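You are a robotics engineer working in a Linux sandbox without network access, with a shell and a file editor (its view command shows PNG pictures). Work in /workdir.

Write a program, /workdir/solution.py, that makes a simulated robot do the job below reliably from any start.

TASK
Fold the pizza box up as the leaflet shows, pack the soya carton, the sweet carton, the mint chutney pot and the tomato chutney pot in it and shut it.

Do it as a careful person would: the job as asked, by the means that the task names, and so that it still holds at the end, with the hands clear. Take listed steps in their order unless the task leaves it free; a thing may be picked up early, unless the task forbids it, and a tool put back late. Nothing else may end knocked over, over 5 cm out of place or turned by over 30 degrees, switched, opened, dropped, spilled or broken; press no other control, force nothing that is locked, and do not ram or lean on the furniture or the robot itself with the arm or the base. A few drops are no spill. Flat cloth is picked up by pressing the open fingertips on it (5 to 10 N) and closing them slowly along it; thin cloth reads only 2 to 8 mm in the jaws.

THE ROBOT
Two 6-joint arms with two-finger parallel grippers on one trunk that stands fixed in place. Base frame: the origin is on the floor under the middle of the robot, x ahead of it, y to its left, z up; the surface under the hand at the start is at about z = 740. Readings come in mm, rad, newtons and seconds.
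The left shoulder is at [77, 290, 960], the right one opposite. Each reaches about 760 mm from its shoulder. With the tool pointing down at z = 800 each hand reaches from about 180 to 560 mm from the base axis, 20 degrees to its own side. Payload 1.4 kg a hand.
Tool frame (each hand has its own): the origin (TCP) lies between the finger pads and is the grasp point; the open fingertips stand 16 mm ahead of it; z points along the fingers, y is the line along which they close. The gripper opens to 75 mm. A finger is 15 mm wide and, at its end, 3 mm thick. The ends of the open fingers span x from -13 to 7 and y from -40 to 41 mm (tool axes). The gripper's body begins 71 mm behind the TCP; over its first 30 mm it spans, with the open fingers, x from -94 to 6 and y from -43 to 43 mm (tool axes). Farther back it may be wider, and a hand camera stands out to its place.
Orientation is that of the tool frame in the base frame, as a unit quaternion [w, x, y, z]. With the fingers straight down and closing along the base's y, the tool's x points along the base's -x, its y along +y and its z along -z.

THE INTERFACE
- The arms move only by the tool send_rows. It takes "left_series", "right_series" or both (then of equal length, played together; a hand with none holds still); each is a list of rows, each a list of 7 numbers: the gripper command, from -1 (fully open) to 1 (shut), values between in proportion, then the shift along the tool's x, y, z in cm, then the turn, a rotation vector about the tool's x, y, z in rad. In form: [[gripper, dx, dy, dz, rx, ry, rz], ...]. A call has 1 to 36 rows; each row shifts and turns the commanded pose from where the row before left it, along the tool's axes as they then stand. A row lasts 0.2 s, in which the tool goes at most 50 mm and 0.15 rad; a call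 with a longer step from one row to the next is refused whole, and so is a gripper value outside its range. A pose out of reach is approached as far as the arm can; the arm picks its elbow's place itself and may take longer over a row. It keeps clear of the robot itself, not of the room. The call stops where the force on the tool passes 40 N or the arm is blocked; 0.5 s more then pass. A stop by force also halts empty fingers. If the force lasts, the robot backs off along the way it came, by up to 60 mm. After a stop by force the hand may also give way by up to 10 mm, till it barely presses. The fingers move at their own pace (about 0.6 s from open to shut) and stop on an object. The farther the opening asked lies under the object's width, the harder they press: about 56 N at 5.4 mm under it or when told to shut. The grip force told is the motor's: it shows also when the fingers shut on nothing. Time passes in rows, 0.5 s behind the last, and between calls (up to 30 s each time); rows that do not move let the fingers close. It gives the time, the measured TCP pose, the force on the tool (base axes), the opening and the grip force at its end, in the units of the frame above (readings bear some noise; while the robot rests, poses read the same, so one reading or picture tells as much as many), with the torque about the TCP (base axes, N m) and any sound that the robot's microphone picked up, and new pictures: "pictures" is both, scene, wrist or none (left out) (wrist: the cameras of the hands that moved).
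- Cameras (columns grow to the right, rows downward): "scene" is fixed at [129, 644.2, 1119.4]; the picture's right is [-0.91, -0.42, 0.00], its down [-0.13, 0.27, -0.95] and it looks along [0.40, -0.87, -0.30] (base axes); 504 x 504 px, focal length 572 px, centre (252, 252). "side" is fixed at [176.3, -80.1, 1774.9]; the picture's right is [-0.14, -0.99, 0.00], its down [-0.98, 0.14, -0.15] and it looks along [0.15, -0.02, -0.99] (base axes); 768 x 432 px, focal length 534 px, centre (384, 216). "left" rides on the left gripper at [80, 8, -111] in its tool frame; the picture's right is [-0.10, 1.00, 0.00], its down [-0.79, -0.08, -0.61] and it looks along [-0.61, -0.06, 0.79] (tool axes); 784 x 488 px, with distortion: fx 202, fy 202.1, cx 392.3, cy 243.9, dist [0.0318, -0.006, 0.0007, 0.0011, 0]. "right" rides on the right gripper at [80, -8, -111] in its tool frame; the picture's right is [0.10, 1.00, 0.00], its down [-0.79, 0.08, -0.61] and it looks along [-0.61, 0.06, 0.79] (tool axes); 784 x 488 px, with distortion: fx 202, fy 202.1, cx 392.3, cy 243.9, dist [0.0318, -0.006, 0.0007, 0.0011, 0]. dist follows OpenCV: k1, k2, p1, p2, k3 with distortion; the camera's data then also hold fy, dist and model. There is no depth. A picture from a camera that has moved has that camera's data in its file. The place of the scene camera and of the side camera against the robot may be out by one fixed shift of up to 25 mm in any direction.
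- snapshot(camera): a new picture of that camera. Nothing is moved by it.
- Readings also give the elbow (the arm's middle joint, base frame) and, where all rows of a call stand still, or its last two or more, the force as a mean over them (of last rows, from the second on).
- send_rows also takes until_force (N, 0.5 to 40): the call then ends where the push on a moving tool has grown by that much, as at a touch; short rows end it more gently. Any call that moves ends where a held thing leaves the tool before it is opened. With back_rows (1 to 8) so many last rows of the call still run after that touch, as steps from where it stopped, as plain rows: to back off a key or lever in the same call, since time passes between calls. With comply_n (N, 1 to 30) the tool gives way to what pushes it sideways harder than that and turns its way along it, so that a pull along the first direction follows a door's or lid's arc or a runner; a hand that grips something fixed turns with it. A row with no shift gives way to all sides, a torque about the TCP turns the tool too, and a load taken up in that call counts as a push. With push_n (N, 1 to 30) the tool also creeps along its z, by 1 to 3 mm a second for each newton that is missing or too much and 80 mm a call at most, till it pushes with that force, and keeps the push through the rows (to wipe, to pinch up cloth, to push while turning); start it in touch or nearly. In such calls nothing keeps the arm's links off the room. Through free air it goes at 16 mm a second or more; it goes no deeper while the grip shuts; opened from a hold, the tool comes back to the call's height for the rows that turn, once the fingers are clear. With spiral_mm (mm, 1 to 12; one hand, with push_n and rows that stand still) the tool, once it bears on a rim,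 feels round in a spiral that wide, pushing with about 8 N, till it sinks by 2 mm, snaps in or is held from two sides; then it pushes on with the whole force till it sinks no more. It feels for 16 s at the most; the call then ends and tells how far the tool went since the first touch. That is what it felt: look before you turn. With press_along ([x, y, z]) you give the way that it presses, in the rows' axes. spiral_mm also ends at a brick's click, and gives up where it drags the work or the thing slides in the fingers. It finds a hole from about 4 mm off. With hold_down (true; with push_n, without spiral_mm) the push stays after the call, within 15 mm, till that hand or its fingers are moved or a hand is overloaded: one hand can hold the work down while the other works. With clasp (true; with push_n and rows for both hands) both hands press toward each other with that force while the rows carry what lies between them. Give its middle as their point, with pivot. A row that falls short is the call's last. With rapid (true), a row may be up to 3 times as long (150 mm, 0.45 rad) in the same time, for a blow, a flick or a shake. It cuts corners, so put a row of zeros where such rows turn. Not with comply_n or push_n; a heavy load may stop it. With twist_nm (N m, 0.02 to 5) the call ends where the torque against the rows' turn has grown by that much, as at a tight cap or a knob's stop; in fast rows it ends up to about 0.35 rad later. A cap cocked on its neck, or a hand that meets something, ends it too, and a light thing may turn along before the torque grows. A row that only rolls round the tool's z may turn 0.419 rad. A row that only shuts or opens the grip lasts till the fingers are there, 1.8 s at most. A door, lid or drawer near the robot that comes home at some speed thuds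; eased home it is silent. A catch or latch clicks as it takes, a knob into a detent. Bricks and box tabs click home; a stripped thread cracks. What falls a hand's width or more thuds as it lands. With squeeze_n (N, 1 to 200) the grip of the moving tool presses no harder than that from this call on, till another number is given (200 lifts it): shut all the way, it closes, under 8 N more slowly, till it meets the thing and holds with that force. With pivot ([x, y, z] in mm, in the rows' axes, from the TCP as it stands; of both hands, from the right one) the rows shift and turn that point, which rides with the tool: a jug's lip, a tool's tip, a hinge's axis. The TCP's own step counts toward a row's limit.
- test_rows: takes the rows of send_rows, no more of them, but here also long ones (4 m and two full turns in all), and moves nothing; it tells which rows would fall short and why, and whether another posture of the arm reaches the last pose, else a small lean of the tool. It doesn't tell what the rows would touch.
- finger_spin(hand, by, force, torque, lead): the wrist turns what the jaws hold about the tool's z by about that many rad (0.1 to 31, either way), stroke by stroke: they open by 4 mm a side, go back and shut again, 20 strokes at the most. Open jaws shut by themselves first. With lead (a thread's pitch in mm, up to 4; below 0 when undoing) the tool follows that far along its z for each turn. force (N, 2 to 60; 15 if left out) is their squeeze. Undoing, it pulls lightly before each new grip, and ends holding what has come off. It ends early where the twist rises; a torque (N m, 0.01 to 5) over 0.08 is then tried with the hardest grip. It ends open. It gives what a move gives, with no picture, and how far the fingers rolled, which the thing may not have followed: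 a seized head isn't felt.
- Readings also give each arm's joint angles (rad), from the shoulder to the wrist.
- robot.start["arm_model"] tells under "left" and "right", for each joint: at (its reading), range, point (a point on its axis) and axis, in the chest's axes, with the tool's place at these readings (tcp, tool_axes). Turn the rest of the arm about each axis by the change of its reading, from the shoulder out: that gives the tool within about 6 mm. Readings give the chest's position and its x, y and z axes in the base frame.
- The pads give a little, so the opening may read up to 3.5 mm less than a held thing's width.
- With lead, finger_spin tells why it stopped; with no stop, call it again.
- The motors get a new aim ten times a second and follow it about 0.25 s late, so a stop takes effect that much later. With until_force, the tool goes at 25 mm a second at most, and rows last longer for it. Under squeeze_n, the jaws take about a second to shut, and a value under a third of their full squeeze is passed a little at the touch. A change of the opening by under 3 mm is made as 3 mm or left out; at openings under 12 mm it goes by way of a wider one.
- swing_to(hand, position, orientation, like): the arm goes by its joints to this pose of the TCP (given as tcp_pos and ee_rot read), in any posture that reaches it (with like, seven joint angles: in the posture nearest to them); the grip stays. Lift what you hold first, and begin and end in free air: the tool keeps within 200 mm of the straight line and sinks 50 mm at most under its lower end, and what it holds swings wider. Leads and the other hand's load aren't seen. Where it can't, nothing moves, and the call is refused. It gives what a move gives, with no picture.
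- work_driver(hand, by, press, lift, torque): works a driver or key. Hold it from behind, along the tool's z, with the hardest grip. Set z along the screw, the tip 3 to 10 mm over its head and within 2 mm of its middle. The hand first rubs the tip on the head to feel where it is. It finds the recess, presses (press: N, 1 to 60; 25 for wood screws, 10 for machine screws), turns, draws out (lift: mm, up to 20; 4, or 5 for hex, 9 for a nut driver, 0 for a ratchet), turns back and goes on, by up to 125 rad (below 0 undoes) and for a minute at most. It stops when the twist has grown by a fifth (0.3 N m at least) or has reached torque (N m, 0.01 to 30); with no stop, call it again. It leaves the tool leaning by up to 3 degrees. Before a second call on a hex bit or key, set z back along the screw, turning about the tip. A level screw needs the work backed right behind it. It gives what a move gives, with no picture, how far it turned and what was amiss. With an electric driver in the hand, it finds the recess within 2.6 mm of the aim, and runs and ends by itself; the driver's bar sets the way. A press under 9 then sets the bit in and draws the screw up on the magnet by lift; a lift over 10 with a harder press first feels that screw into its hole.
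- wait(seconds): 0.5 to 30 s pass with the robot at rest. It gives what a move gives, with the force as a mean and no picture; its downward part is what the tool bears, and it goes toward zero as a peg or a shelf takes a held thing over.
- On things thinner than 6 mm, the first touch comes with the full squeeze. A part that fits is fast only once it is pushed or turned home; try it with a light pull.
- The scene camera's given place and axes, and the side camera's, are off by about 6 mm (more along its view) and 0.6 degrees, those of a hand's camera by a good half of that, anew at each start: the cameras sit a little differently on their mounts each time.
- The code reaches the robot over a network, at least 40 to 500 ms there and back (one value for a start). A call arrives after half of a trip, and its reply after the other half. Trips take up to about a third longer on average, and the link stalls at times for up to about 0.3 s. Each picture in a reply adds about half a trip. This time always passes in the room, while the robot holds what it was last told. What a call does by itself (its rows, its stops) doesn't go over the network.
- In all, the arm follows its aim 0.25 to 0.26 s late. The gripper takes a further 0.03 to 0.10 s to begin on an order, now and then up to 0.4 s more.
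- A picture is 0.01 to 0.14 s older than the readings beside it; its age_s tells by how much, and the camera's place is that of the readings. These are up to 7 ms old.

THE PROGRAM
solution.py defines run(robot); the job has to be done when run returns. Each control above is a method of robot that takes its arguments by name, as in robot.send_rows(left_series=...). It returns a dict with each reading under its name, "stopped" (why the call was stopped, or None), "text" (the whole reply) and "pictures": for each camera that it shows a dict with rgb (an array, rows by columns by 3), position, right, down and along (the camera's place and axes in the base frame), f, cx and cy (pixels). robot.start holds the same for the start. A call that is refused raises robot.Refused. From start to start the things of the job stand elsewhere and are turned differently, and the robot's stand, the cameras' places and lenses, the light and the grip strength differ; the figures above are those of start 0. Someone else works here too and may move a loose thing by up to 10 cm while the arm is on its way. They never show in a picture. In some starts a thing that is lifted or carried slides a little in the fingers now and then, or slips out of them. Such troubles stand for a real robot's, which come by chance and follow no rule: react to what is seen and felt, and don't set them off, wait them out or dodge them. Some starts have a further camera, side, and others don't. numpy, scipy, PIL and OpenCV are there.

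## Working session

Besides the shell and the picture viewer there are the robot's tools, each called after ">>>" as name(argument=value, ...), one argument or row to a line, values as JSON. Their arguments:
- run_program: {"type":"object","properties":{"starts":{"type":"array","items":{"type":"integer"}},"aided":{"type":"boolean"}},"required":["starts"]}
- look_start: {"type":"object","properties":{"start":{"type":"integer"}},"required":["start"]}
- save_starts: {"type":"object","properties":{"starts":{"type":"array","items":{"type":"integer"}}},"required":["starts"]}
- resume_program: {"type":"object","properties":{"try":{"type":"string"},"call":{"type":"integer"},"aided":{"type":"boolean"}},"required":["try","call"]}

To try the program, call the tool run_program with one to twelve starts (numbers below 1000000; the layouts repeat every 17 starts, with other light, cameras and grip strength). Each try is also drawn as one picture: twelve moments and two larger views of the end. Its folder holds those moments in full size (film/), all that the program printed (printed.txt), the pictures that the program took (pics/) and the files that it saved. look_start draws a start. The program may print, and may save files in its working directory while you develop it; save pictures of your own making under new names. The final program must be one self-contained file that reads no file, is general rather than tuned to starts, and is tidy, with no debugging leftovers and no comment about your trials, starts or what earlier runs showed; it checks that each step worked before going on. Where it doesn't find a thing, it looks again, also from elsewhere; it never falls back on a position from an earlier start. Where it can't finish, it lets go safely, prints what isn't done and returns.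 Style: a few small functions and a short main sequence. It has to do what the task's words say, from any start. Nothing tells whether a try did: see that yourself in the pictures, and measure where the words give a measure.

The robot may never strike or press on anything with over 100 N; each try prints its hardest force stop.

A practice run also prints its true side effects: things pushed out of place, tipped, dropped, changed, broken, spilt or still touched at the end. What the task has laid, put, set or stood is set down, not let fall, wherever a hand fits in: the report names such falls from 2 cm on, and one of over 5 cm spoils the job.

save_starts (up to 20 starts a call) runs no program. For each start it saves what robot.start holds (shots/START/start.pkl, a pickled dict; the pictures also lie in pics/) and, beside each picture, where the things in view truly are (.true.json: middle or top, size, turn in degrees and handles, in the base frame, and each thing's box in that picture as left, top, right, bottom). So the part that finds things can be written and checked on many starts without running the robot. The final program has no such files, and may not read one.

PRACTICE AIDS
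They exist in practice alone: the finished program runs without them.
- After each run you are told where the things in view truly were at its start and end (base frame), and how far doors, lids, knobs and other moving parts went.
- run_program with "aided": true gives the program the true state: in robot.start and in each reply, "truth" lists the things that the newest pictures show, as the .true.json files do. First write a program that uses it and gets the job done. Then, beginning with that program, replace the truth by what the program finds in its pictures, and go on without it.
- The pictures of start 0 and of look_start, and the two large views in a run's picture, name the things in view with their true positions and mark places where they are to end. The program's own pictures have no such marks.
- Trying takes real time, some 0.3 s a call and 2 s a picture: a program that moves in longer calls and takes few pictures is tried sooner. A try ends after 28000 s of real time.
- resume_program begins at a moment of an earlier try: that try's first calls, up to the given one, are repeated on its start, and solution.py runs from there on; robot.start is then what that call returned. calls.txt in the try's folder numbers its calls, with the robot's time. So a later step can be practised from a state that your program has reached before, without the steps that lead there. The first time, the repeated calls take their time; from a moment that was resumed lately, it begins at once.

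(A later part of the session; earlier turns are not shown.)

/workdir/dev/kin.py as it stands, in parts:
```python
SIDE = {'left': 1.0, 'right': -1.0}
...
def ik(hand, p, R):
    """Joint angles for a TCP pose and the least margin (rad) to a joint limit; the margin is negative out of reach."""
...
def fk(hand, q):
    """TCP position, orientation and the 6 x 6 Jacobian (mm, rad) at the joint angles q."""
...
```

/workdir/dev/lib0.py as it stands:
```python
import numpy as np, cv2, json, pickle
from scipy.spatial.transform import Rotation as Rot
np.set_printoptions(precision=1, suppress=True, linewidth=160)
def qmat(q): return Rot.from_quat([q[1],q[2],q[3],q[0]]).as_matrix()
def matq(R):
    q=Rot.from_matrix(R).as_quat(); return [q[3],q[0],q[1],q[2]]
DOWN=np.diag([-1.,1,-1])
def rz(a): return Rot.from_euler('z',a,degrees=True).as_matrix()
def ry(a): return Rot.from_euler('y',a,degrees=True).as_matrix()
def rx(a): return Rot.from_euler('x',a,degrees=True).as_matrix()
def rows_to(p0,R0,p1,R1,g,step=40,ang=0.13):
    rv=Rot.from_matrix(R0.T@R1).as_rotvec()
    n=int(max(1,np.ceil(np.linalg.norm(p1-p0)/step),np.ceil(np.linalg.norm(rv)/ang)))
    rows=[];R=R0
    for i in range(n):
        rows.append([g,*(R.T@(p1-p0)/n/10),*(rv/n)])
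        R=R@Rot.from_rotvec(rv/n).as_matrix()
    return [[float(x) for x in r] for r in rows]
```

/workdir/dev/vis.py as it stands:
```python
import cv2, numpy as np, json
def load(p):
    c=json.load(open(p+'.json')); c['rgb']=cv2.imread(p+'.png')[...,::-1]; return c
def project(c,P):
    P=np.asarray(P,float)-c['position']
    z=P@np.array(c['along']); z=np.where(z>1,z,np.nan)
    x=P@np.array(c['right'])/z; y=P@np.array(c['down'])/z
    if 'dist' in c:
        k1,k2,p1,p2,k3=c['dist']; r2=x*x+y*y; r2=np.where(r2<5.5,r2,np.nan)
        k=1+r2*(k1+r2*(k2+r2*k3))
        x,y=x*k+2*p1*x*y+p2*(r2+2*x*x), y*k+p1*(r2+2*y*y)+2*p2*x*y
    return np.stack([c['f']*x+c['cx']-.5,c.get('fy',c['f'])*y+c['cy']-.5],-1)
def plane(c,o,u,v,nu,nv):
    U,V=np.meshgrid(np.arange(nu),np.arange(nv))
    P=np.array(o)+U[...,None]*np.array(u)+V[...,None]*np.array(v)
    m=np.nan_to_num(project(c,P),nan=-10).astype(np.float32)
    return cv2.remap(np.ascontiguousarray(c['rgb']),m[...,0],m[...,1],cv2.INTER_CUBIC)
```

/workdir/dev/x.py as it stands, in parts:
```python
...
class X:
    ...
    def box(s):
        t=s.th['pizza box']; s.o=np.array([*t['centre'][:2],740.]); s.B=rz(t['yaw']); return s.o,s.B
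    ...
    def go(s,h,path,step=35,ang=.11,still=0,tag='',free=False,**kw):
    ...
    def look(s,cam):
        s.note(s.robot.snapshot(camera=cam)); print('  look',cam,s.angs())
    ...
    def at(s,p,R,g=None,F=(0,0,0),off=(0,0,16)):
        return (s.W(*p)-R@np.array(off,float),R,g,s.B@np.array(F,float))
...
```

```bash
cd /workdir; ./pr
```

```text
runs/016_start3
      r tip [21.5 23.1 -0.2] err [ 1.5  3.1 -3.2] F [ 0.  1. 16.] w 0   | box [0. 0. 1.] -166 0
-- lift [   0. -196.    0.] -90 8 2.5
set3  l tip [  -1.9 -164.7   16.7] err [-1.9  1.1  1.4] F [-1.  3.  0.] w 75   | box [0. 0. 1.] -166 0
down  l [   0.3 -204.4    3.3] Fw [-0.  -0.8  3.2]   | box [0. 0. 1.] -166 0
slid  l [  -1.8 -191.     4.3] Fw [-0.1 -1.2  0.9]   | box [0. 0. 1.] -166 0
pre   l [  -5.8 -179.9    4.2] Fw [-0.1 -0.9  0.4]   | box [0. 0. 1.] -166 0
3     l [  -5.7 -177.5    5.6] Fw [-0.  -0.6 -1.6]   | box [0. 0. 1.] -166 0
6     l [  -7.1 -174.7   11.5] Fw [-0.  -0.8 -0.7]   | box [0. 0. 1.] -166 0
9     l [  -8.3 -173.    15.8] Fw [-0.2 -0.5 -0.3]   | box [-0. -1.  1.] -166 0
12    l [  -8.4 -172.6   19.4] Fw [-0.3 -0.4 -0.2]   | box [-0. -1.  1.] -166 0
16    l [  -7.5 -174.    21.9] Fw [-0.3 -0.3 -0.7]   | box [-0. -1.  1.] -166 0
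20    l [  -7.4 -173.9   24.8] Fw [-0.2 -0.2 -1. ]   | box [-0. -1.  1.] -166 0
30    l [  -7.2 -174.4   34.5] Fw [-0.2 -0.3 -1.1]   | box [-0. -1.  1.] -166 0
  look scene  | box [-0. -1.  1.] -166 0
  wait  | box [-0. -1.  1.] -166 0
-- lift [ 105. -146.    0.] -90 8 2.5
set3  l tip [ 105.2 -118.    14. ] err [ 0.2 -2.1 -1.2] F [ 1. -1. -1.] w 75   | box [0. 0. 1.] -166 0
down  l [ 104.2 -152.3    4.2] Fw [-0.4 -0.7  3.6]   | box [0. 0. 1.] -166 0
slid  l [ 101.  -132.7    4.5] Fw [-0.1 -0.   0.3]   | box [0. 0. 1.] -166 0
pre   l [  96.7 -114.5    6.5] Fw [-0.1 -0.   0.4]   | box [0. 0. 1.] -166 0
3     l [  97.2 -112.3    9.1] Fw [ 0.1  0.1 -0.9]   | box [0. 0. 1.] -166 0
6     l [  97.7 -113.3   14.4] Fw [ 0.1 -0.3  0. ]   | box [0. 0. 1.] -166 0
9     l [  97.4 -111.6   16.9] Fw [ 0.   0.2 -0.4]   | box [0. 0. 1.] -166 0
12    l [  97.8 -111.1   21.4] Fw [-0.   0.1 -0.1]   | box [0. 0. 1.] -166 0
16    l [  97.9 -111.7   23.5] Fw [ 0.1  0.2 -0.7]   | box [0. 0. 1.] -166 0
20    l [  97.8 -111.    27.9] Fw [ 0.1  0.1 -0.5]   | box [0. 0. 1.] -166 0
30    l [  98.  -112.7   36.6] Fw [ 0.   0.4 -0.8]   | box [0. 0. 1.] -166 0
  look scene  | box [0. 0. 1.] -166 0
  wait  | box [0. 0. 1.] -166 0
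```

```bash
cd /workdir; ls runs/016_start3/pics; cat runs/016_start3/pics/*left.json | tail -c 700
```

```text
000_left.json
000_left.png
000_right.json
000_right.png
000_scene.json
000_scene.png
000_side.json
000_side.png
002_right.json
002_right.png
004_left.json
004_left.png
026_scene.json
026_scene.png
051_scene.json
051_scene.png
{"position": [163.9, 490.3, 1091.5], "right": [0.0896, 0.9959, 0.013], "down": [0.788, -0.0788, 0.6105], "along": [0.6091, -0.0445, -0.7918], "f": 202.0, "cx": 392.3, "cy": 243.9, "fy": 202.1, "dist": [0.0318, -0.006, 0.0007, 0.0011, 0], "model": "radial", "age_s": 0.055}{"position": [287.4, -18.8, 1020.8], "right": [-0.1461, 0.9892, -0.0082], "down": [0.7826, 0.1207, 0.6107], "along": [0.6051, 0.0828, -0.7918], "f": 202.0, "cx": 392.3, "cy": 243.9, "fy": 202.1, "dist": [0.0318, -0.006, 0.0007, 0.0011, 0], "model": "radial", "age_s": 0.031}
```

View /workdir/runs/016_start3/pics/004_left.png

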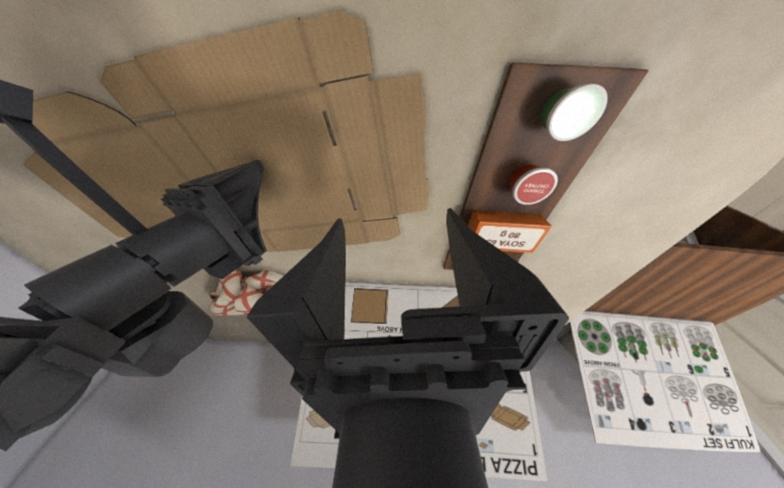

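```bash
cd /workdir; cat > dev/e3.py <<'EOF'
PARK={'left':(np.array([200,520,1000.]),rz(40)@DOWN),'right':(np.array([200,-560,1000.]),rz(-40)@DOWN)}
def run(robot):
    x=X(robot); x.box(); rng=np.random.default_rng(1)
    for h in SIDE: x.go(h,[(*PARK[h],-1,np.zeros(3))],tag=None,step=45,ang=.14)
    for h in ('right','left'):
        n=0; prev=None
        while n<22:
            P=np.array([rng.uniform(-140,140),rng.uniform(-200,150) if h=='left' else rng.uniform(-100,330),rng.uniform(40,170)])
            w=x.at(P,x.T(rng.uniform(-110,110),rng.uniform(-45,15),rng.uniform(-35,35)),-1)
            q,m=ik(h,*w[:2])
            if m<.08 or (w[0]-w[1][:,2]*150)[0]<270 or w[0][0]<260 or w[0][0]>520: continue
            p0,R0=x.ref[h][:2]; mid=((p0+w[0])/2+[0,0,30],R0@Rot.from_rotvec(Rot.from_matrix(R0.T@w[1]).as_rotvec()/2).as_matrix())
            if ik(h,*mid)[1]<.03 or abs(ik(h,*mid)[0][5]-(q[5]+ik(h,p0,R0)[0][5])/2)>.5: continue
            x.go(h,[(*mid,-1,np.zeros(3)),w],still=2,tag=None,pictures='wrist'); n+=1
        x.go(h,[(x.ref[h][0]+[0,0,60],x.ref[h][1],-1,np.zeros(3)),(*PARK[h],-1,np.zeros(3))],tag=None)
    x.look('side'); x.look('scene')
EOF
./mk e3; python3 - <<'EOF'
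import pickle
for n in range(17):
    s=pickle.load(open(f'/workdir/shots/{n}/start.pkl','rb'))
    import json,glob
    T={}
    for f in glob.glob(f'/workdir/shots/{n}/pics/*.true.json'):
        d=json.load(open(f))
        for v in d.values():
            if isinstance(v,list):
                for t in v: T[t['name']]=t
    print(n,[T.get(k,{}).get('size') for k in ('pizza box','soya carton','sweet carton','mint chutney pot','tomato chutney pot','snack board')],T['pizza box']['foot_top_z'])
EOF
```

```text
0 [[173.0, 183.0, 3.0], [100.0, 52.0, 32.0], [72.0, 42.0, 24.0], [46.0, 46.0, 30.0], [46.0, 46.0, 30.0], None] [740.0, 743.0]
1 [[173.0, 183.0, 3.0], [100.0, 52.0, 32.0], [72.0, 42.0, 24.0], [46.0, 46.0, 30.0], [46.0, 46.0, 30.0], [130.0, 300.0, 8.0]] [740.0, 743.0]
2 [[173.0, 183.0, 3.0], [100.0, 52.0, 32.0], [72.0, 42.0, 24.0], [46.0, 46.0, 30.0], [46.0, 46.0, 30.0], [130.0, 300.0, 8.0]] [740.0, 743.0]
3 [[173.0, 183.0, 3.0], [100.0, 52.0, 32.0], [72.0, 42.0, 24.0], [46.0, 46.0, 30.0], [46.0, 46.0, 30.0], [130.0, 300.0, 8.0]] [740.0, 743.0]
4 [[173.0, 183.0, 3.0], [100.0, 52.0, 32.0], [72.0, 42.0, 24.0], [46.0, 46.0, 30.0], [46.0, 46.0, 30.0], [130.0, 300.0, 8.0]] [740.0, 743.0]
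5 [[173.0, 183.0, 3.0], [100.0, 52.0, 32.0], [72.0, 42.0, 24.0], [46.0, 46.0, 30.0], [46.0, 46.0, 30.0], [130.0, 300.0, 8.0]] [740.0, 743.0]
6 [[173.0, 183.0, 3.0], [100.0, 52.0, 32.0], [72.0, 42.0, 24.0], [46.0, 46.0, 30.0], [46.0, 46.0, 30.0], [130.0, 300.0, 8.0]] [740.0, 743.0]
7 [[173.0, 183.0, 3.0], [100.0, 52.0, 32.0], [72.0, 42.0, 24.0], [46.0, 46.0, 30.0], [46.0, 46.0, 30.0], None] [740.0, 743.0]
8 [[173.0, 183.0, 3.0], [100.0, 52.0, 32.0], [72.0, 42.0, 24.0], [46.0, 46.0, 30.0], [46.0, 46.0, 30.0], [130.0, 300.0, 8.0]] [740.0, 743.0]
9 [[173.0, 183.0, 3.0], [100.0, 52.0, 32.0], [72.0, 42.0, 24.0], [46.0, 46.0, 30.0], [46.0, 46.0, 30.0], None] [740.0, 743.0]
10 [[173.0, 183.0, 3.0], [100.0, 52.0, 32.0], [72.0, 42.0, 24.0], [46.0, 46.0, 30.0], [46.0, 46.0, 30.0], [130.0, 300.0, 8.0]] [740.0, 743.0]
11 [[173.0, 183.0, 3.0], [100.0, 52.0, 32.0], [72.0, 42.0, 24.0], [46.0, 46.0, 30.0], [46.0, 46.0, 30.0], None] [740.0, 743.0]
12 [[173.0, 183.0, 3.0], [100.0, 52.0, 32.0], [72.0, 42.0, 24.0], [46.0, 46.0, 30.0], [46.0, 46.0, 30.0], [130.0, 300.0, 8.0]] [740.0, 743.0]
13 [[173.0, 183.0, 3.0], [100.0, 52.0, 32.0], [72.0, 42.0, 24.0], [46.0, 46.0, 30.0], [46.0, 46.0, 30.0], [130.0, 300.0, 8.0]] [740.0, 743.0]
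14 [[173.0, 183.0, 3.0], [100.0, 52.0, 32.0], [72.0, 42.0, 24.0], [46.0, 46.0, 30.0], [46.0, 46.0, 30.0], [130.0, 300.0, 8.0]] [740.0, 743.0]
15 [[173.0, 183.0, 3.0], [100.0, 52.0, 32.0], [72.0, 42.0, 24.0], [46.0, 46.0, 30.0], [46.0, 46.0, 30.0], [130.0, 300.0, 8.0]] [740.0, 744.0]
16 [[173.0, 183.0, 3.0], [100.0, 52.0, 32.0], [72.0, 42.0, 24.0], [46.0, 46.0, 30.0], [46.0, 46.0, 30.0], None] [740.0, 743.0]
```

>>> run_program(
  starts=[3,13],
  aided=true,
)

```text
start 3: the program ran to its end; ended at 168 s after 50 calls; force stops 0; side effects: none; picture: runs/017_start3/film.png
truly, at the start (base frame, mm): pizza box middle [412.0, -172.0, 741.0], turned -166.0 degrees; soya carton middle [458.0, 156.0, 764.0], turned -88.0 degrees; pizza box inside top [413.0, -173.0, 743.0], turned -166.0 degrees; sweet carton middle [537.0, 159.0, 760.0], turned -88.0 degrees; mint chutney pot middle [305.0, 152.0, 763.0], turned -88.0 degrees; tomato chutney pot middle [380.0, 154.0, 763.0], turned -88.0 degrees; pizza box right front ear middle [276.0, -84.0, 741.0], turned to -0.0 degrees (shut 90.0, open 0.0); pizza box front wall middle [385.0, -58.0, 741.0], turned to -0.0 degrees (shut 90.0, open 0.0); pizza box wall top middle [378.0, -30.0, 741.0], turned to -0.0 degrees (shut 90.0, open 0.0); pizza box inner wall middle [372.0, -3.0, 741.0], turned to 0.0 degrees (shut 90.0, open 0.0); pizza box right side middle [304.0, -198.0, 741.0], turned to 0.0 degrees (shut 90.0, open 0.0); pizza box left front ear middle [493.0, -31.0, 741.0], turned to -0.0 degrees (shut 90.0, open 0.0); pizza box left side middle [521.0, -145.0, 741.0], turned to 0.0 degrees (shut 90.0, open 0.0); pizza box right back ear middle [331.0, -311.0, 741.0], turned to 0.0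 degrees (shut 90.0, open 0.0); pizza box back wall middle [440.0, -285.0, 741.0], turned to -0.0 degrees (shut 90.0, open 0.0); snack board middle [420.0, 155.0, 744.0], turned -88.0 degrees
truly, at the end (base frame, mm): pizza box middle [412.0, -172.0, 741.0], turned -166.0 degrees; soya carton middle [458.0, 156.0, 764.0], turned -88.0 degrees; pizza box inside top [413.0, -173.0, 743.0], turned -166.0 degrees; sweet carton middle [537.0, 159.0, 760.0], turned -88.0 degrees; mint chutney pot middle [305.0, 152.0, 763.0], turned -88.0 degrees; tomato chutney pot middle [380.0, 154.0, 763.0], turned -88.0 degrees; pizza box right lid wing middle [368.0, -421.0, 741.0], turned to 0.0 degrees (shut 90.0, open 0.0); pizza box right back ear middle [331.0, -311.0, 741.0], turned to 0.0 degrees (shut 90.0, open 0.0); pizza box lid flap middle [491.0, -497.0, 741.0], turned to 0.0 degrees (shut 90.0, open 0.0); pizza box lid middle [466.0, -393.0, 741.0], turned to 0.0 degrees (shut 90.0, open 0.0)
truly, parts that move: pizza box right front ear turns from 90 (shut) to 0 (open) degrees: -0 at the start, -0 to -0 on the way, -0 at the end; pizza box front wall turns from 90 (shut) to 0 (open) degrees: -0 at the start, -0 to -0 on the way, -0 at the end; pizza box wall top turns from 90 (shut) to 0 (open) degrees: -0 at the start, -0 to -0 on the way, -0 at the end; pizza box inner wall turns from 90 (shut) to 0 (open) degrees: 0 at the start, 0 to 0 on the way, 0 at the end; pizza box right side turns from 90 (shut) to 0 (open) degrees: 0 at the start, 0 to 0 on the way, 0 at the end; pizza box left front ear turns from 90 (shut) to 0 (open) degrees: -0 at the start, -0 to -0 on the way, -0 at the end; pizza box left side turns from 90 (shut) to 0 (open) degrees: 0 at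 the start, 0 to 0 on the way, 0 at the end; pizza box right back ear turns from 90 (shut) to 0 (open) degrees: 0 at the start, 0 to 0 on the way, 0 at the end

start 13: the program ran to its end; ended at 178 s after 50 calls; force stops 0; side effects: none; picture: runs/017_start13/film.png
truly, at the start (base frame, mm): pizza box middle [392.0, -180.0, 741.0], turned -172.0 degrees; soya carton middle [381.0, 186.0, 764.0], turned -101.0 degrees; pizza box inside top [393.0, -182.0, 743.0], turned -172.0 degrees; sweet carton middle [459.0, 171.0, 760.0], turned -101.0 degrees; mint chutney pot middle [231.0, 216.0, 763.0], turned -101.0 degrees; tomato chutney pot middle [305.0, 201.0, 763.0], turned -101.0 degrees; snack board middle [344.0, 194.0, 744.0], turned -101.0 degrees; pizza box right front ear middle [266.0, -79.0, 741.0], turned to -0.0 degrees (shut 90.0, open 0.0); pizza box right side middle [282.0, -195.0, 741.0], turned to 0.0 degrees (shut 90.0, open 0.0); pizza box inner wall middle [369.0, -9.0, 741.0], turned to 0.0 degrees (shut 90.0, open 0.0); pizza box front wall middle [376.0, -64.0, 741.0], turned to -0.0 degrees (shut 90.0, open 0.0); pizza box wall top middle [373.0, -36.0, 741.0], turned to -0.0 degrees (shut 90.0, open 0.0); pizza box right back ear middle [298.0, -310.0, 741.0], turned to 0.0 degrees (shut 90.0, open 0.0); pizza box left front ear middle [487.0, -48.0, 741.0], turned to -0.0 degrees (shut 90.0, open 0.0); pizza box back wall middle [408.0, -296.0, 741.0], turned to -0.0 degrees (shut 90.0, open 0.0); pizza box left side middle [503.0, -165.0, 741.0], turned to 0.0 degrees (shut 90.0, open 0.0)
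truly, at the end (base frame, mm): pizza box middle [392.0, -180.0, 741.0], turned -172.0 degrees; soya carton middle [381.0, 186.0, 764.0], turned -101.0 degrees; pizza box inside top [393.0, -182.0, 743.0], turned -172.0 degrees; sweet carton middle [459.0, 171.0, 760.0], turned -101.0 degrees; mint chutney pot middle [231.0, 216.0, 763.0], turned -101.0 degrees; tomato chutney pot middle [305.0, 201.0, 763.0], turned -101.0 degrees; pizza box right lid wing middle [324.0, -423.0, 741.0], turned to 0.0 degrees (shut 90.0, open 0.0); pizza box lid flap middle [438.0, -512.0, 741.0], turned to 0.0 degrees (shut 90.0, open 0.0); pizza box right back ear middle [298.0, -310.0, 741.0], turned to 0.0 degrees (shut 90.0, open 0.0); pizza box lid middle [424.0, -406.0, 741.0], turned to 0.0 degrees (shut 90.0, open 0.0); pizza box back wall middle [408.0, -296.0, 741.0], turned to -0.0 degrees (shut 90.0, open 0.0); pizza box left lid wing middle [525.0, -396.0, 741.0], turned to 0.0 degrees (shut 90.0, open 0.0); snack board middle [344.0, 194.0, 744.0], turned -101.0 degrees; pizza box right side middle [282.0, -195.0, 741.0], turned to 0.0 degrees (shut 90.0, open 0.0)
truly, parts that move: pizza box right front ear turns from 90 (shut) to 0 (open) degrees: -0 at the start, -0 to -0 on the way, -0 at the end; pizza box right side turns from 90 (shut) to 0 (open) degrees: 0 at the start, 0 to 0 on the way, 0 at the end; pizza box inner wall turns from 90 (shut) to 0 (open) degrees: 0 at the start, 0 to 0 on the way, 0 at the end; pizza box front wall turns from 90 (shut) to 0 (open) degrees: -0 at the start, -0 to -0 on the way, -0 at the end; pizza box wall top turns from 90 (shut) to 0 (open) degrees: -0 at the start, -0 to -0 on the way, -0 at the end; pizza box right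 back ear turns from 90 (shut) to 0 (open) degrees: 0 at the start, 0 to 0 on the way, 0 at the end; pizza box left front ear turns from 90 (shut) to 0 (open) degrees: -0 at the start, -0 to -0 on the way, -0 at the end; pizza box back wall turns from 90 (shut) to 0 (open) degrees: -0 at the start, -0 to -0 on the way, -0 at the end
```

```bash
cd /workdir; ./pr 2; ./pr; ls runs/017*/pics | wc -l
```

```text
runs/017_start13
  look side  | box [0. 0. 1.] -172 0
  look scene  | box [0. 0. 1.] -172 0
runs/017_start3
  look side  | box [0. 0. 1.] -166 0
  look scene  | box [0. 0. 1.] -166 0
203
```

```bash
cd /workdir; cat > dev/fit0.py <<'EOF'
import sys; sys.path.insert(0,'/workdir/dev')
from vis import *
from scipy.spatial.transform import Rotation as Rot
from scipy.optimize import least_squares
from scipy.ndimage import map_coordinates
import glob,pickle
exec(open('/workdir/dev/lib0.py').read()); exec(open('/workdir/dev/kin.py').read())
def tobox(c,o,B):
    d=dict(c); d['position']=B.T@(np.array(c['position'])-o)
    for k in ('right','down','along'): d[k]=B.T@np.array(c[k])
    return d
def moved(c,v):
    d=dict(c); R=Rot.from_rotvec(v[3:]).as_matrix(); d['position']=c['position']+v[:3]
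    for k in ('right','down','along'): d[k]=R@c[k]
    return d
# segments of the outline, counter-clockwise for X>0 (outside on the right)
HALF=[((2,-196),(28,-196)),((34,-199),(61,-199)),((68,-196),(80,-196)),((83,-192),(83,-152)),((93,-146),(122,-146)),((135,-132),(135,-92)),
      ((136.5,-85),(136.5,85)),((135,92),(135,132)),((122,146),(105,146)),((124,200),(124,290)),((60,356),(2,356))]
def samples(H=HALF,step=5):
    P=[];N=[];I=[]
    for i,(a,b) in enumerate(H):
        a,b=np.array(a,float),np.array(b,float); L=np.linalg.norm(b-a); t=(b-a)/L
        for u in np.linspace(0,1,int(L/step)+2):
            for s in (1,-1):
                P.append([s*(a+u*(b-a))[0],(a+u*(b-a))[1],3]); N.append([s*t[1],-t[0],0]); I.append(i)
    return np.array(P),np.array(N),np.array(I)
def brown(rgb):
    f=cv2.GaussianBlur(rgb.astype(np.float32),(0,0),.7)+4
    return np.log(f)
def fit(c,H=HALF,ranges=(25,12,6,3,3),dbg=False):
    P,N,I=samples(H); L=brown(c['rgb']); v=np.zeros(6)
    for rg in ranges:
        d=moved(c,v)
        Q=P.copy(); Q[:,2]=np.where(((d['position']-P)*N).sum(1)>0,0,3)   # silhouette edge
        u0=project(d,Q); t=np.cross([0,0,1],N); tu=project(d,Q+t)-u0; nu=project(d,Q+N)-u0
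        n=np.stack([tu[:,1],-tu[:,0]],1); n/=np.linalg.norm(n,axis=1)[:,None]; n*=np.sign((n*nu).sum(1))[:,None]
        s=np.arange(-rg-2,rg+2.01,.5); U=u0[:,None]+s[None,:,None]*n[:,None]
        ok=np.isfinite(U).all((1,2))&(U[...,0].min(1)>1)&(U[...,1].min(1)>1)&(U[...,0].max(1)<L.shape[1]-2)&(U[...,1].max(1)<L.shape[0]-2)
        U=np.nan_to_num(U).astype(np.float32); V=cv2.remap(L,U[...,0],U[...,1],cv2.INTER_LINEAR)
        ch=V[...,0]-V[...,2]; g=ch[:,:-8]-ch[:,8:]
        ins=ch[:,:-8]; g=np.where((ins>.45)&(V[:,8:,1]>V[:,:-8,1]-.1),g,0)
        k=g.argmax(1); ok&=g.max(1)>.15
        # refine on blue-channel gradient
        b=V[...,2]; gb=b[:,2:]-b[:,:-2]; e=np.zeros(len(P))
        for i in np.where(ok)[0]:
            j=k[i]+3; w=np.clip(gb[i,max(0,j-3):j+4],0,None)**2; ss=s[1:-1][max(0,j-3):j+4]
            if w.sum()<1e-6: ok[i]=False; continue
            e[i]=(w*ss).sum()/w.sum()
        T=u0+e[:,None]*n
        f=lambda v:np.nan_to_num(((project(moved(c,v),Q[ok])-T[ok])*n[ok]).sum(1))
        r=least_squares(lambda v:np.r_[f(v),v[:3]/30,v[3:]/.1],v,loss='cauchy',f_scale=max(.5,rg/6),x_scale=[1,1,1,.005,.005,.005]); v=r.x
    res=f(v); sc=np.abs((nu*n).sum(1))[ok]
    cov=np.linalg.inv(r.jac.T@r.jac)*.25
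    return moved(c,v),v,res,I[ok],-res/sc,cov,Q[ok]
def truth_box(run):
    log=pickle.load(open(run+'/log.pkl','rb'))
    T={}
    for l in log:
        for t in l['r'].get('truth') or []: T[t['name']]=t
    t=T['pizza box']; return log,np.array([*t['centre'][:2],740.]),rz(t['yaw'])
EOF
cat > tmp/a.py <<'EOF'
import sys; sys.path.insert(0,'/workdir/dev')
from fit0 import *
run='runs/017_start3'; log,o,B=truth_box(run)
fs=sorted(glob.glob(run+'/pics/*_right.png'))[1:]+sorted(glob.glob(run+'/pics/*_left.png'))[1:]
ims=[];E=[];II=[]
for f in fs:
    c=tobox(load(f[:-4]),o,B); d,v,res,I,e,cov,Q=fit(c)
    print(f[-13:],len(res),'in',(abs(res)<1).sum(),'med %.2f'%np.median(abs(res)),v[:3],np.degrees(v[3:]),d['position'])
    if (abs(res)<1).sum()>120:
        E+=list(e);II+=list(I)
        ims.append(plane(d,(150,-215,3),(0,.5,0),(-.5,0,0),1170,600))
E=np.array(E);II=np.array(II)
print([round(float(np.median(E[II==i])),2) for i in range(len(HALF))])
ims=np.array(ims).astype(float); m=ims.sum(-1)>200
A=np.nanmedian(np.where(m[...,None],ims,np.nan),0)
cv2.imwrite('tmp/a.png',np.nan_to_num(A)[...,::-1].astype(np.uint8))
EOF
python3 tmp/a.py 2>&1 | grep -v Warn
```

```text
003_right.png 131 in 129 med 0.16 [12.4  1.8 10.7] [-1.3  3.3  0.8] [ 94.4  -8.8 243.4]
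005_right.png 104 in 99 med 0.14 [6.4 6.7 3.5] [0.9 3.7 1.1] [ 98.3 256.3 135.6]
006_right.png 129 in 128 med 0.12 [10.   0.8  6.7] [-1.9  1.2  0.8] [   6.4 -101.5  198.9]
008_right.png 153 in 137 med 0.20 [ 1.8  6.7 -1.3] [-3.2  0.7  0.4] [ 59.5 -39.7 259.5]
009_right.png 173 in 159 med 0.17 [7.  5.7 2.5] [-2.1  2.   1.6] [142.4  -9.6 252.9]
011_right.png 118 in 114 med 0.20 [-3.7 16.7 -5.2] [-4.1  2.3  0.9] [-29.   16.5 232.8]
012_right.png 117 in 113 med 0.18 [ 9.8 -5.1  9.9] [-2.2  1.7  0.8] [115.3 -54.2 199.5]
014_right.png 109 in 104 med 0.23 [17.5  3.3 10.9] [-0.8  2.3  2.1] [121.  -86.5 226.2]
015_right.png 207 in 204 med 0.13 [ 9.7  9.2 -4. ] [0.6 4.9 0.6] [208.5 190.2 257.2]
017_right.png 216 in 201 med 0.20 [7.6 8.4 2.7] [-1.9  2.6  1. ] [152.7 -46.2 212.1]
018_right.png 131 in 129 med 0.16 [7.7 8.1 0.3] [0.5 3.9 1. ] [143.1 256.5 237.7]
020_right.png 108 in 106 med 0.14 [9.9 9.1 4.9] [-1.   2.1  1.6] [ 11.9 -61.2 164. ]
021_right.png 109 in 107 med 0.17 [ 5.8  7.  -2.2] [-1.9  3.9  2.3] [196.4 241.7 280. ]
023_right.png 215 in 204 med 0.13 [ 4.3  9.6 -0.3] [0.2 4.9 1. ] [188.3 183.4 101.1]
024_right.png 192 in 190 med 0.12 [-1.   9.5  3.8] [-0.6  4.9  0.5] [ 53.2 367.8 157.3]
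026_right.png 83 in 78 med 0.13 [7.4 0.8 3.3] [-1.6  1.9  1. ] [-14.6  66.3 208.7]
027_right.png 96 in 95 med 0.13 [9.9 3.4 4.7] [-0.5  2.7  2. ] [137.2  95.4 167.7]
029_right.png 179 in 174 med 0.16 [ 4.9  6.5 -3.4] [-2.7  2.9  0.5] [206.4  38.1 284.2]
030_right.png 93 in 89 med 0.18 [-7.8  1.4  4.1] [ 1.2  1.6 -0.6] [ 74.6 227.1 134.2]
032_right.png 165 in 157 med 0.13 [10.2  8.  -2.2] [0.5 4.7 0.5] [165.6 211.2 257.2]
033_right.png 118 in 115 med 0.16 [-5.4 17.7 -4.2] [-3.1  3.   1.5] [  7.7  72.3 202. ]
035_right.png 95 in 83 med 0.15 [-32.4  36.  -20.4] [0.1 5.8 2.1] [ 89.5 267.4  76.1]
/038_left.png 90 in 83 med 0.20 [1.4 9.9 7.8] [-0.1  1.3 -1.9] [  29.4 -110.5  216.4]
/039_left.png 85 in 80 med 0.15 [ 5.3 11.1  4.3] [-0.7  2.5 -1.4] [ 28.4 -28.4 199.2]
/041_left.png 51 in 51 med 0.19 [34.  -4.8 32.2] [-1.8  3.5  1.5] [  67.3 -176.5  166.9]
/042_left.png 85 in 79 med 0.21 [ 7.2 10.5 -4.5] [ 2.9  5.2 -1.7] [ 129.2 -148.9  154. ]
/044_left.png 150 in 134 med 0.19 [10.4 13.1 -0. ] [ 1.3  2.6 -2.3] [ 132.1 -169.3  231.7]
/045_left.png 66 in 63 med 0.16 [ 5.6  0.3 -2.3] [ 0.5  5.3 -2.3] [ -10.2 -199.8  152. ]
/047_left.png 93 in 91 med 0.13 [ 9.2 12.1 -2.2] [ 3.3  4.2 -2.4] [  68.4 -128.9  163.8]
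/048_left.png 155 in 141 med 0.19 [14.9 10.8 11. ] [ 0.8  4.5 -1.5] [ -33.1 -288.9  135.9]
/050_left.png 118 in 115 med 0.20 [ 4.8  5.9 -0.2] [ 1.1  5.3 -2.4] [  45.9 -267.3  198.4]
/051_left.png 62 in 59 med 0.13 [ 5.3  2.7 -7.8] [ 1.8  5.3 -2. ] [  1.8 -99.  152.3]
/053_left.png 104 in 102 med 0.16 [8.5 9.1 1.2] [ 0.6  2.6 -2. ] [ 132.8 -135.3  170.3]
/054_left.png 97 in 91 med 0.17 [8.9 7.1 2.1] [ 0.6  4.  -2.2] [  44.9 -171.8  227.5]
/055_left.png 67 in 63 med 0.15 [17.   5.9  6.4] [ 1.   4.1 -1.3] [  0.7 -66.6 129. ]
/057_left.png 79 in 78 med 0.12 [ 7.  13.5  2.4] [ 2.3  4.9 -2.4] [ -74.4 -179.4  142. ]
/058_left.png 58 in 53 med 0.16 [7.2 2.4 8. ] [-0.6  3.3 -1.6] [  16.3 -152.7  222.4]
/060_left.png 78 in 74 med 0.16 [-2.7 20.5 -1.3] [-3.7  1.8 -0.8] [-46.  -54.5 280.6]
/061_left.png 112 in 103 med 0.23 [ 9.5 13.3 -0.3] [ 2.2  3.6 -2.6] [  53.5 -215.1  236.7]
/063_left.png 84 in 82 med 0.17 [7.7 8.9 5.2] [ 0.6  4.4 -2.3] [ -39.8 -259.7  185.6]
/064_left.png 97 in 96 med 0.15 [7.9 8.7 5.3] [-0.2  2.3 -1.5] [ 77.8   5.1 204.6]
/065_left.png 123 in 120 med 0.14 [10.  11.8  3.8] [ 1.9  3.9 -2. ] [  78.9 -191.3  223.6]
/067_left.png 112 in 107 med 0.12 [14.8  8.   9.1] [ 0.4  2.1 -1.9] [143.5 -90.4 149.4]
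/068_left.png 124 in 118 med 0.13 [8.9 9.7 7.4] [ 1.3  1.4 -2.6] [ 156.9 -107.6  251.5]
[-0.02, -0.2, -0.2, -0.31, 1.4, -0.33, 0.14, -0.37, 0.02, -0.02, 0.04]
```

View /workdir/tmp/a.png

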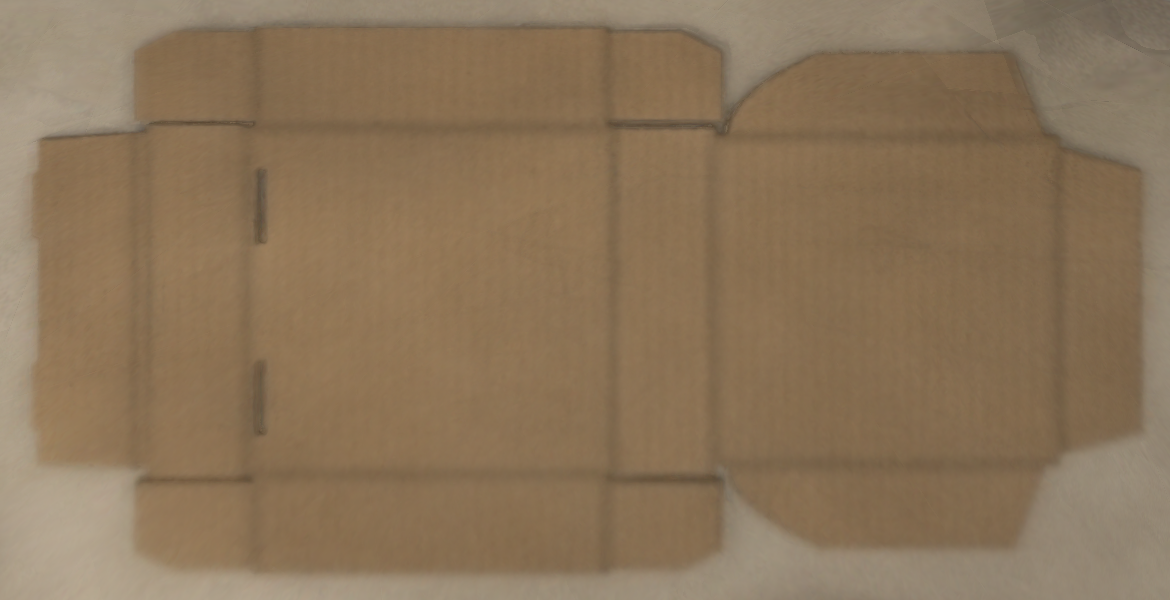

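```bash
cd /workdir; python3 - <<'EOF'
s=open('dev/fit0.py').read()
a=s.index('HALF=['); b=s.index('def samples')
s=s[:a]+'''HALF=[((2,-196),(28,-196)),((34,-199),(61,-199)),((68,-196),(78,-196)),((80.8,-192),(83.8,-152)),((93,-147),(122,-147)),((126,-144),(133.7,-128.5)),((134.8,-122),(134.8,-92)),
      ((136.5,-85),(136.5,85)),((134.8,92),(134.8,122)),((133.7,128.5),(126,144)),((122,146.5),(105,146.5)),((105,160),(114,172)),((117,178),(122.6,191)),((123.8,198),(123.8,288)),((121,292.6),(89,305)),((75.5,319),(65.5,353)),((60,356),(2,356))]
'''+s[b:]
s=s.replace("return moved(c,v),v,res,I[ok],-res/sc,cov,Q[ok]","return moved(c,v),v,res,I[ok],-res/sc,cov,(Q[ok],T[ok],n[ok])")
open('dev/fit0.py','w').write(s)
EOF
cat > tmp/a.py <<'EOF'
import sys; sys.path.insert(0,'/workdir/dev')
from fit0 import *
out={};E=[];II=[]
for run in ('runs/017_start3','runs/017_start13'):
  log,o,B=truth_box(run)
  for h in SIDE:
    D=[]
    for f in sorted(glob.glob(run+f'/pics/*_{h}.png'))[1:]:
        c0=load(f[:-4]); c=tobox(c0,o,B)
        best=None
        for v0 in ([0,0,0,0,0,0],[7,8,3,0,.06,0],[-7,0,0,0,-.05,0],[0,0,0,.05,0,0],[0,0,0,-.05,0,0]):
            z=fit(moved(c,np.array(v0,float)))
            if best is None or (abs(z[2])<.7).sum()>(abs(best[2])<.7).sum(): best=z
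        d,v,res,I,e,cov,ob=best
        k=min(range(len(log)),key=lambda k:(np.linalg.norm(np.array(log[k]['r'][h+'_tcp_pos'])+qmat(log[k]['r'][h+'_ee_rot'])@[80,8*SIDE[h],-111]-c0['position'])))
        r=log[k]['r']; d.pop('rgb'); c0.pop('rgb')
        m=abs(res)<1
        D.append(dict(f=f,c0=c0,d=d,cov=cov,ob=[a[m] for a in ob],p=np.array(r[h+'_tcp_pos']),R=qmat(r[h+'_ee_rot']),n=m.sum(),cmd=log[k]['cmd'][h]))
        if m.sum()>130: E+=list(e);II+=list(I)
    out[run,h]=(o,B,D); print(run,h,[int(d['n']) for d in D])
E=np.array(E);II=np.array(II)
print([round(float(np.median(E[II==i])),2) for i in range(len(HALF))])
pickle.dump(out,open('tmp/cal.pkl','wb'))
EOF
python3 tmp/a.py 2>&1 | grep -v Warn
cat > tmp/b.py <<'EOF'
import sys; sys.path.insert(0,'/workdir/dev')
from fit0 import *
np.set_printoptions(precision=2)
out=pickle.load(open('tmp/cal.pkl','rb'))
def grav(h,q):
    # gravity torques with rough masses
    s=SIDE[h]; links = (([0, 0, -s], [60, 300 * s, 960]), ([0, 1, 0], [20, 0, 0]), ([0, 1, 0], [0, 0, 264]),
             ([0, 1, 0], [-60, 0, 245]), ([-s, 0, 0], [0, 0, 74]), ([0, 1, 0], [0, 0, 0]))
    p,R,J=fk(h,q)
    def U(q):
        p, R, pts = np.zeros(3), np.eye(3), []
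        for a,(ax,of) in zip(q,links):
            p=p+R@of; pts.append(p); R=R@Rot.from_rotvec(a*np.array(ax,float)).as_matrix()
        R = R @ np.array([[1, 0, 0], [0, 0, -s], [0, s, 0]])
        return 9.81e-3*(1.47*(pts[1]+pts[2])[2]/2+.98*(pts[2]+pts[3])[2]/2+.47*(pts[3]+pts[4])[2]/2+.4*pts[4][2]+.75*(p+R@[10,0,70])[2])
    return -np.array([(U(q+e*1e-4)-U(q-e*1e-4))/2e-4 for e in np.eye(6)])
if __name__=='__main__':
  for (run,h),(o,B,D) in out.items():
    print(run,h)
    for d in D:
        c0=d['c0']; C0=np.array([c0['right'],c0['down'],c0['along']]).T; u,_,vt=np.linalg.svd(C0); C0=u@vt
        C=B@np.array([d['d'][k] for k in('right','down','along')]).T; u,_,vt=np.linalg.svd(C); C=u@vt; pc=o+B@d['d']['position']
        Rt=C@C0.T@d['R']; pt=pc-Rt@d['R'].T@(c0['position']-d['p'])
        q=ik(h,d['p'],d['R'])[0]; J=fk(h,q)[2]
        dq=np.linalg.solve(J,np.r_[pt-d['p'],Rot.from_matrix(Rt@d['R'].T).as_rotvec()])
        sd=np.sqrt(np.diag(d['cov']))
        if sd[:3].max()<1.5: print('dp',(pt-d['p']).round(1),'dq',np.degrees(dq).round(1),'g',grav(h,q).round(1)[1:],'E',(1e3*(ik(h,*d['cmd'][:2])[0]-q)).round().astype(int))
EOF
python3 tmp/b.py
```

```text
Traceback (most recent call last):
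  File "/workdir/tmp/a.py", line 15, in <module>
    k=min(range(len(log)),key=lambda k:(np.linalg.norm(np.array(log[k]['r'][h+'_tcp_pos'])+qmat(log[k]['r'][h+'_ee_rot'])@[80,8*SIDE[h],-111]-c0['position'])))
  File "/workdir/tmp/a.py", line 15, in <lambda>
    k=min(range(len(log)),key=lambda k:(np.linalg.norm(np.array(log[k]['r'][h+'_tcp_pos'])+qmat(log[k]['r'][h+'_ee_rot'])@[80,8*SIDE[h],-111]-c0['position'])))
                                                                ~~~~~~~~~~~^^^^^^^^^^^^^^
KeyError: 'left_tcp_pos'Traceback (most recent call last):
  File "/workdir/tmp/b.py", line 4, in <module>
    out=pickle.load(open('tmp/cal.pkl','rb'))
                    ~~~~^^^^^^^^^^^^^^^^^^^^
FileNotFoundError: [Errno 2] No such file or directory: 'tmp/cal.pkl'
```

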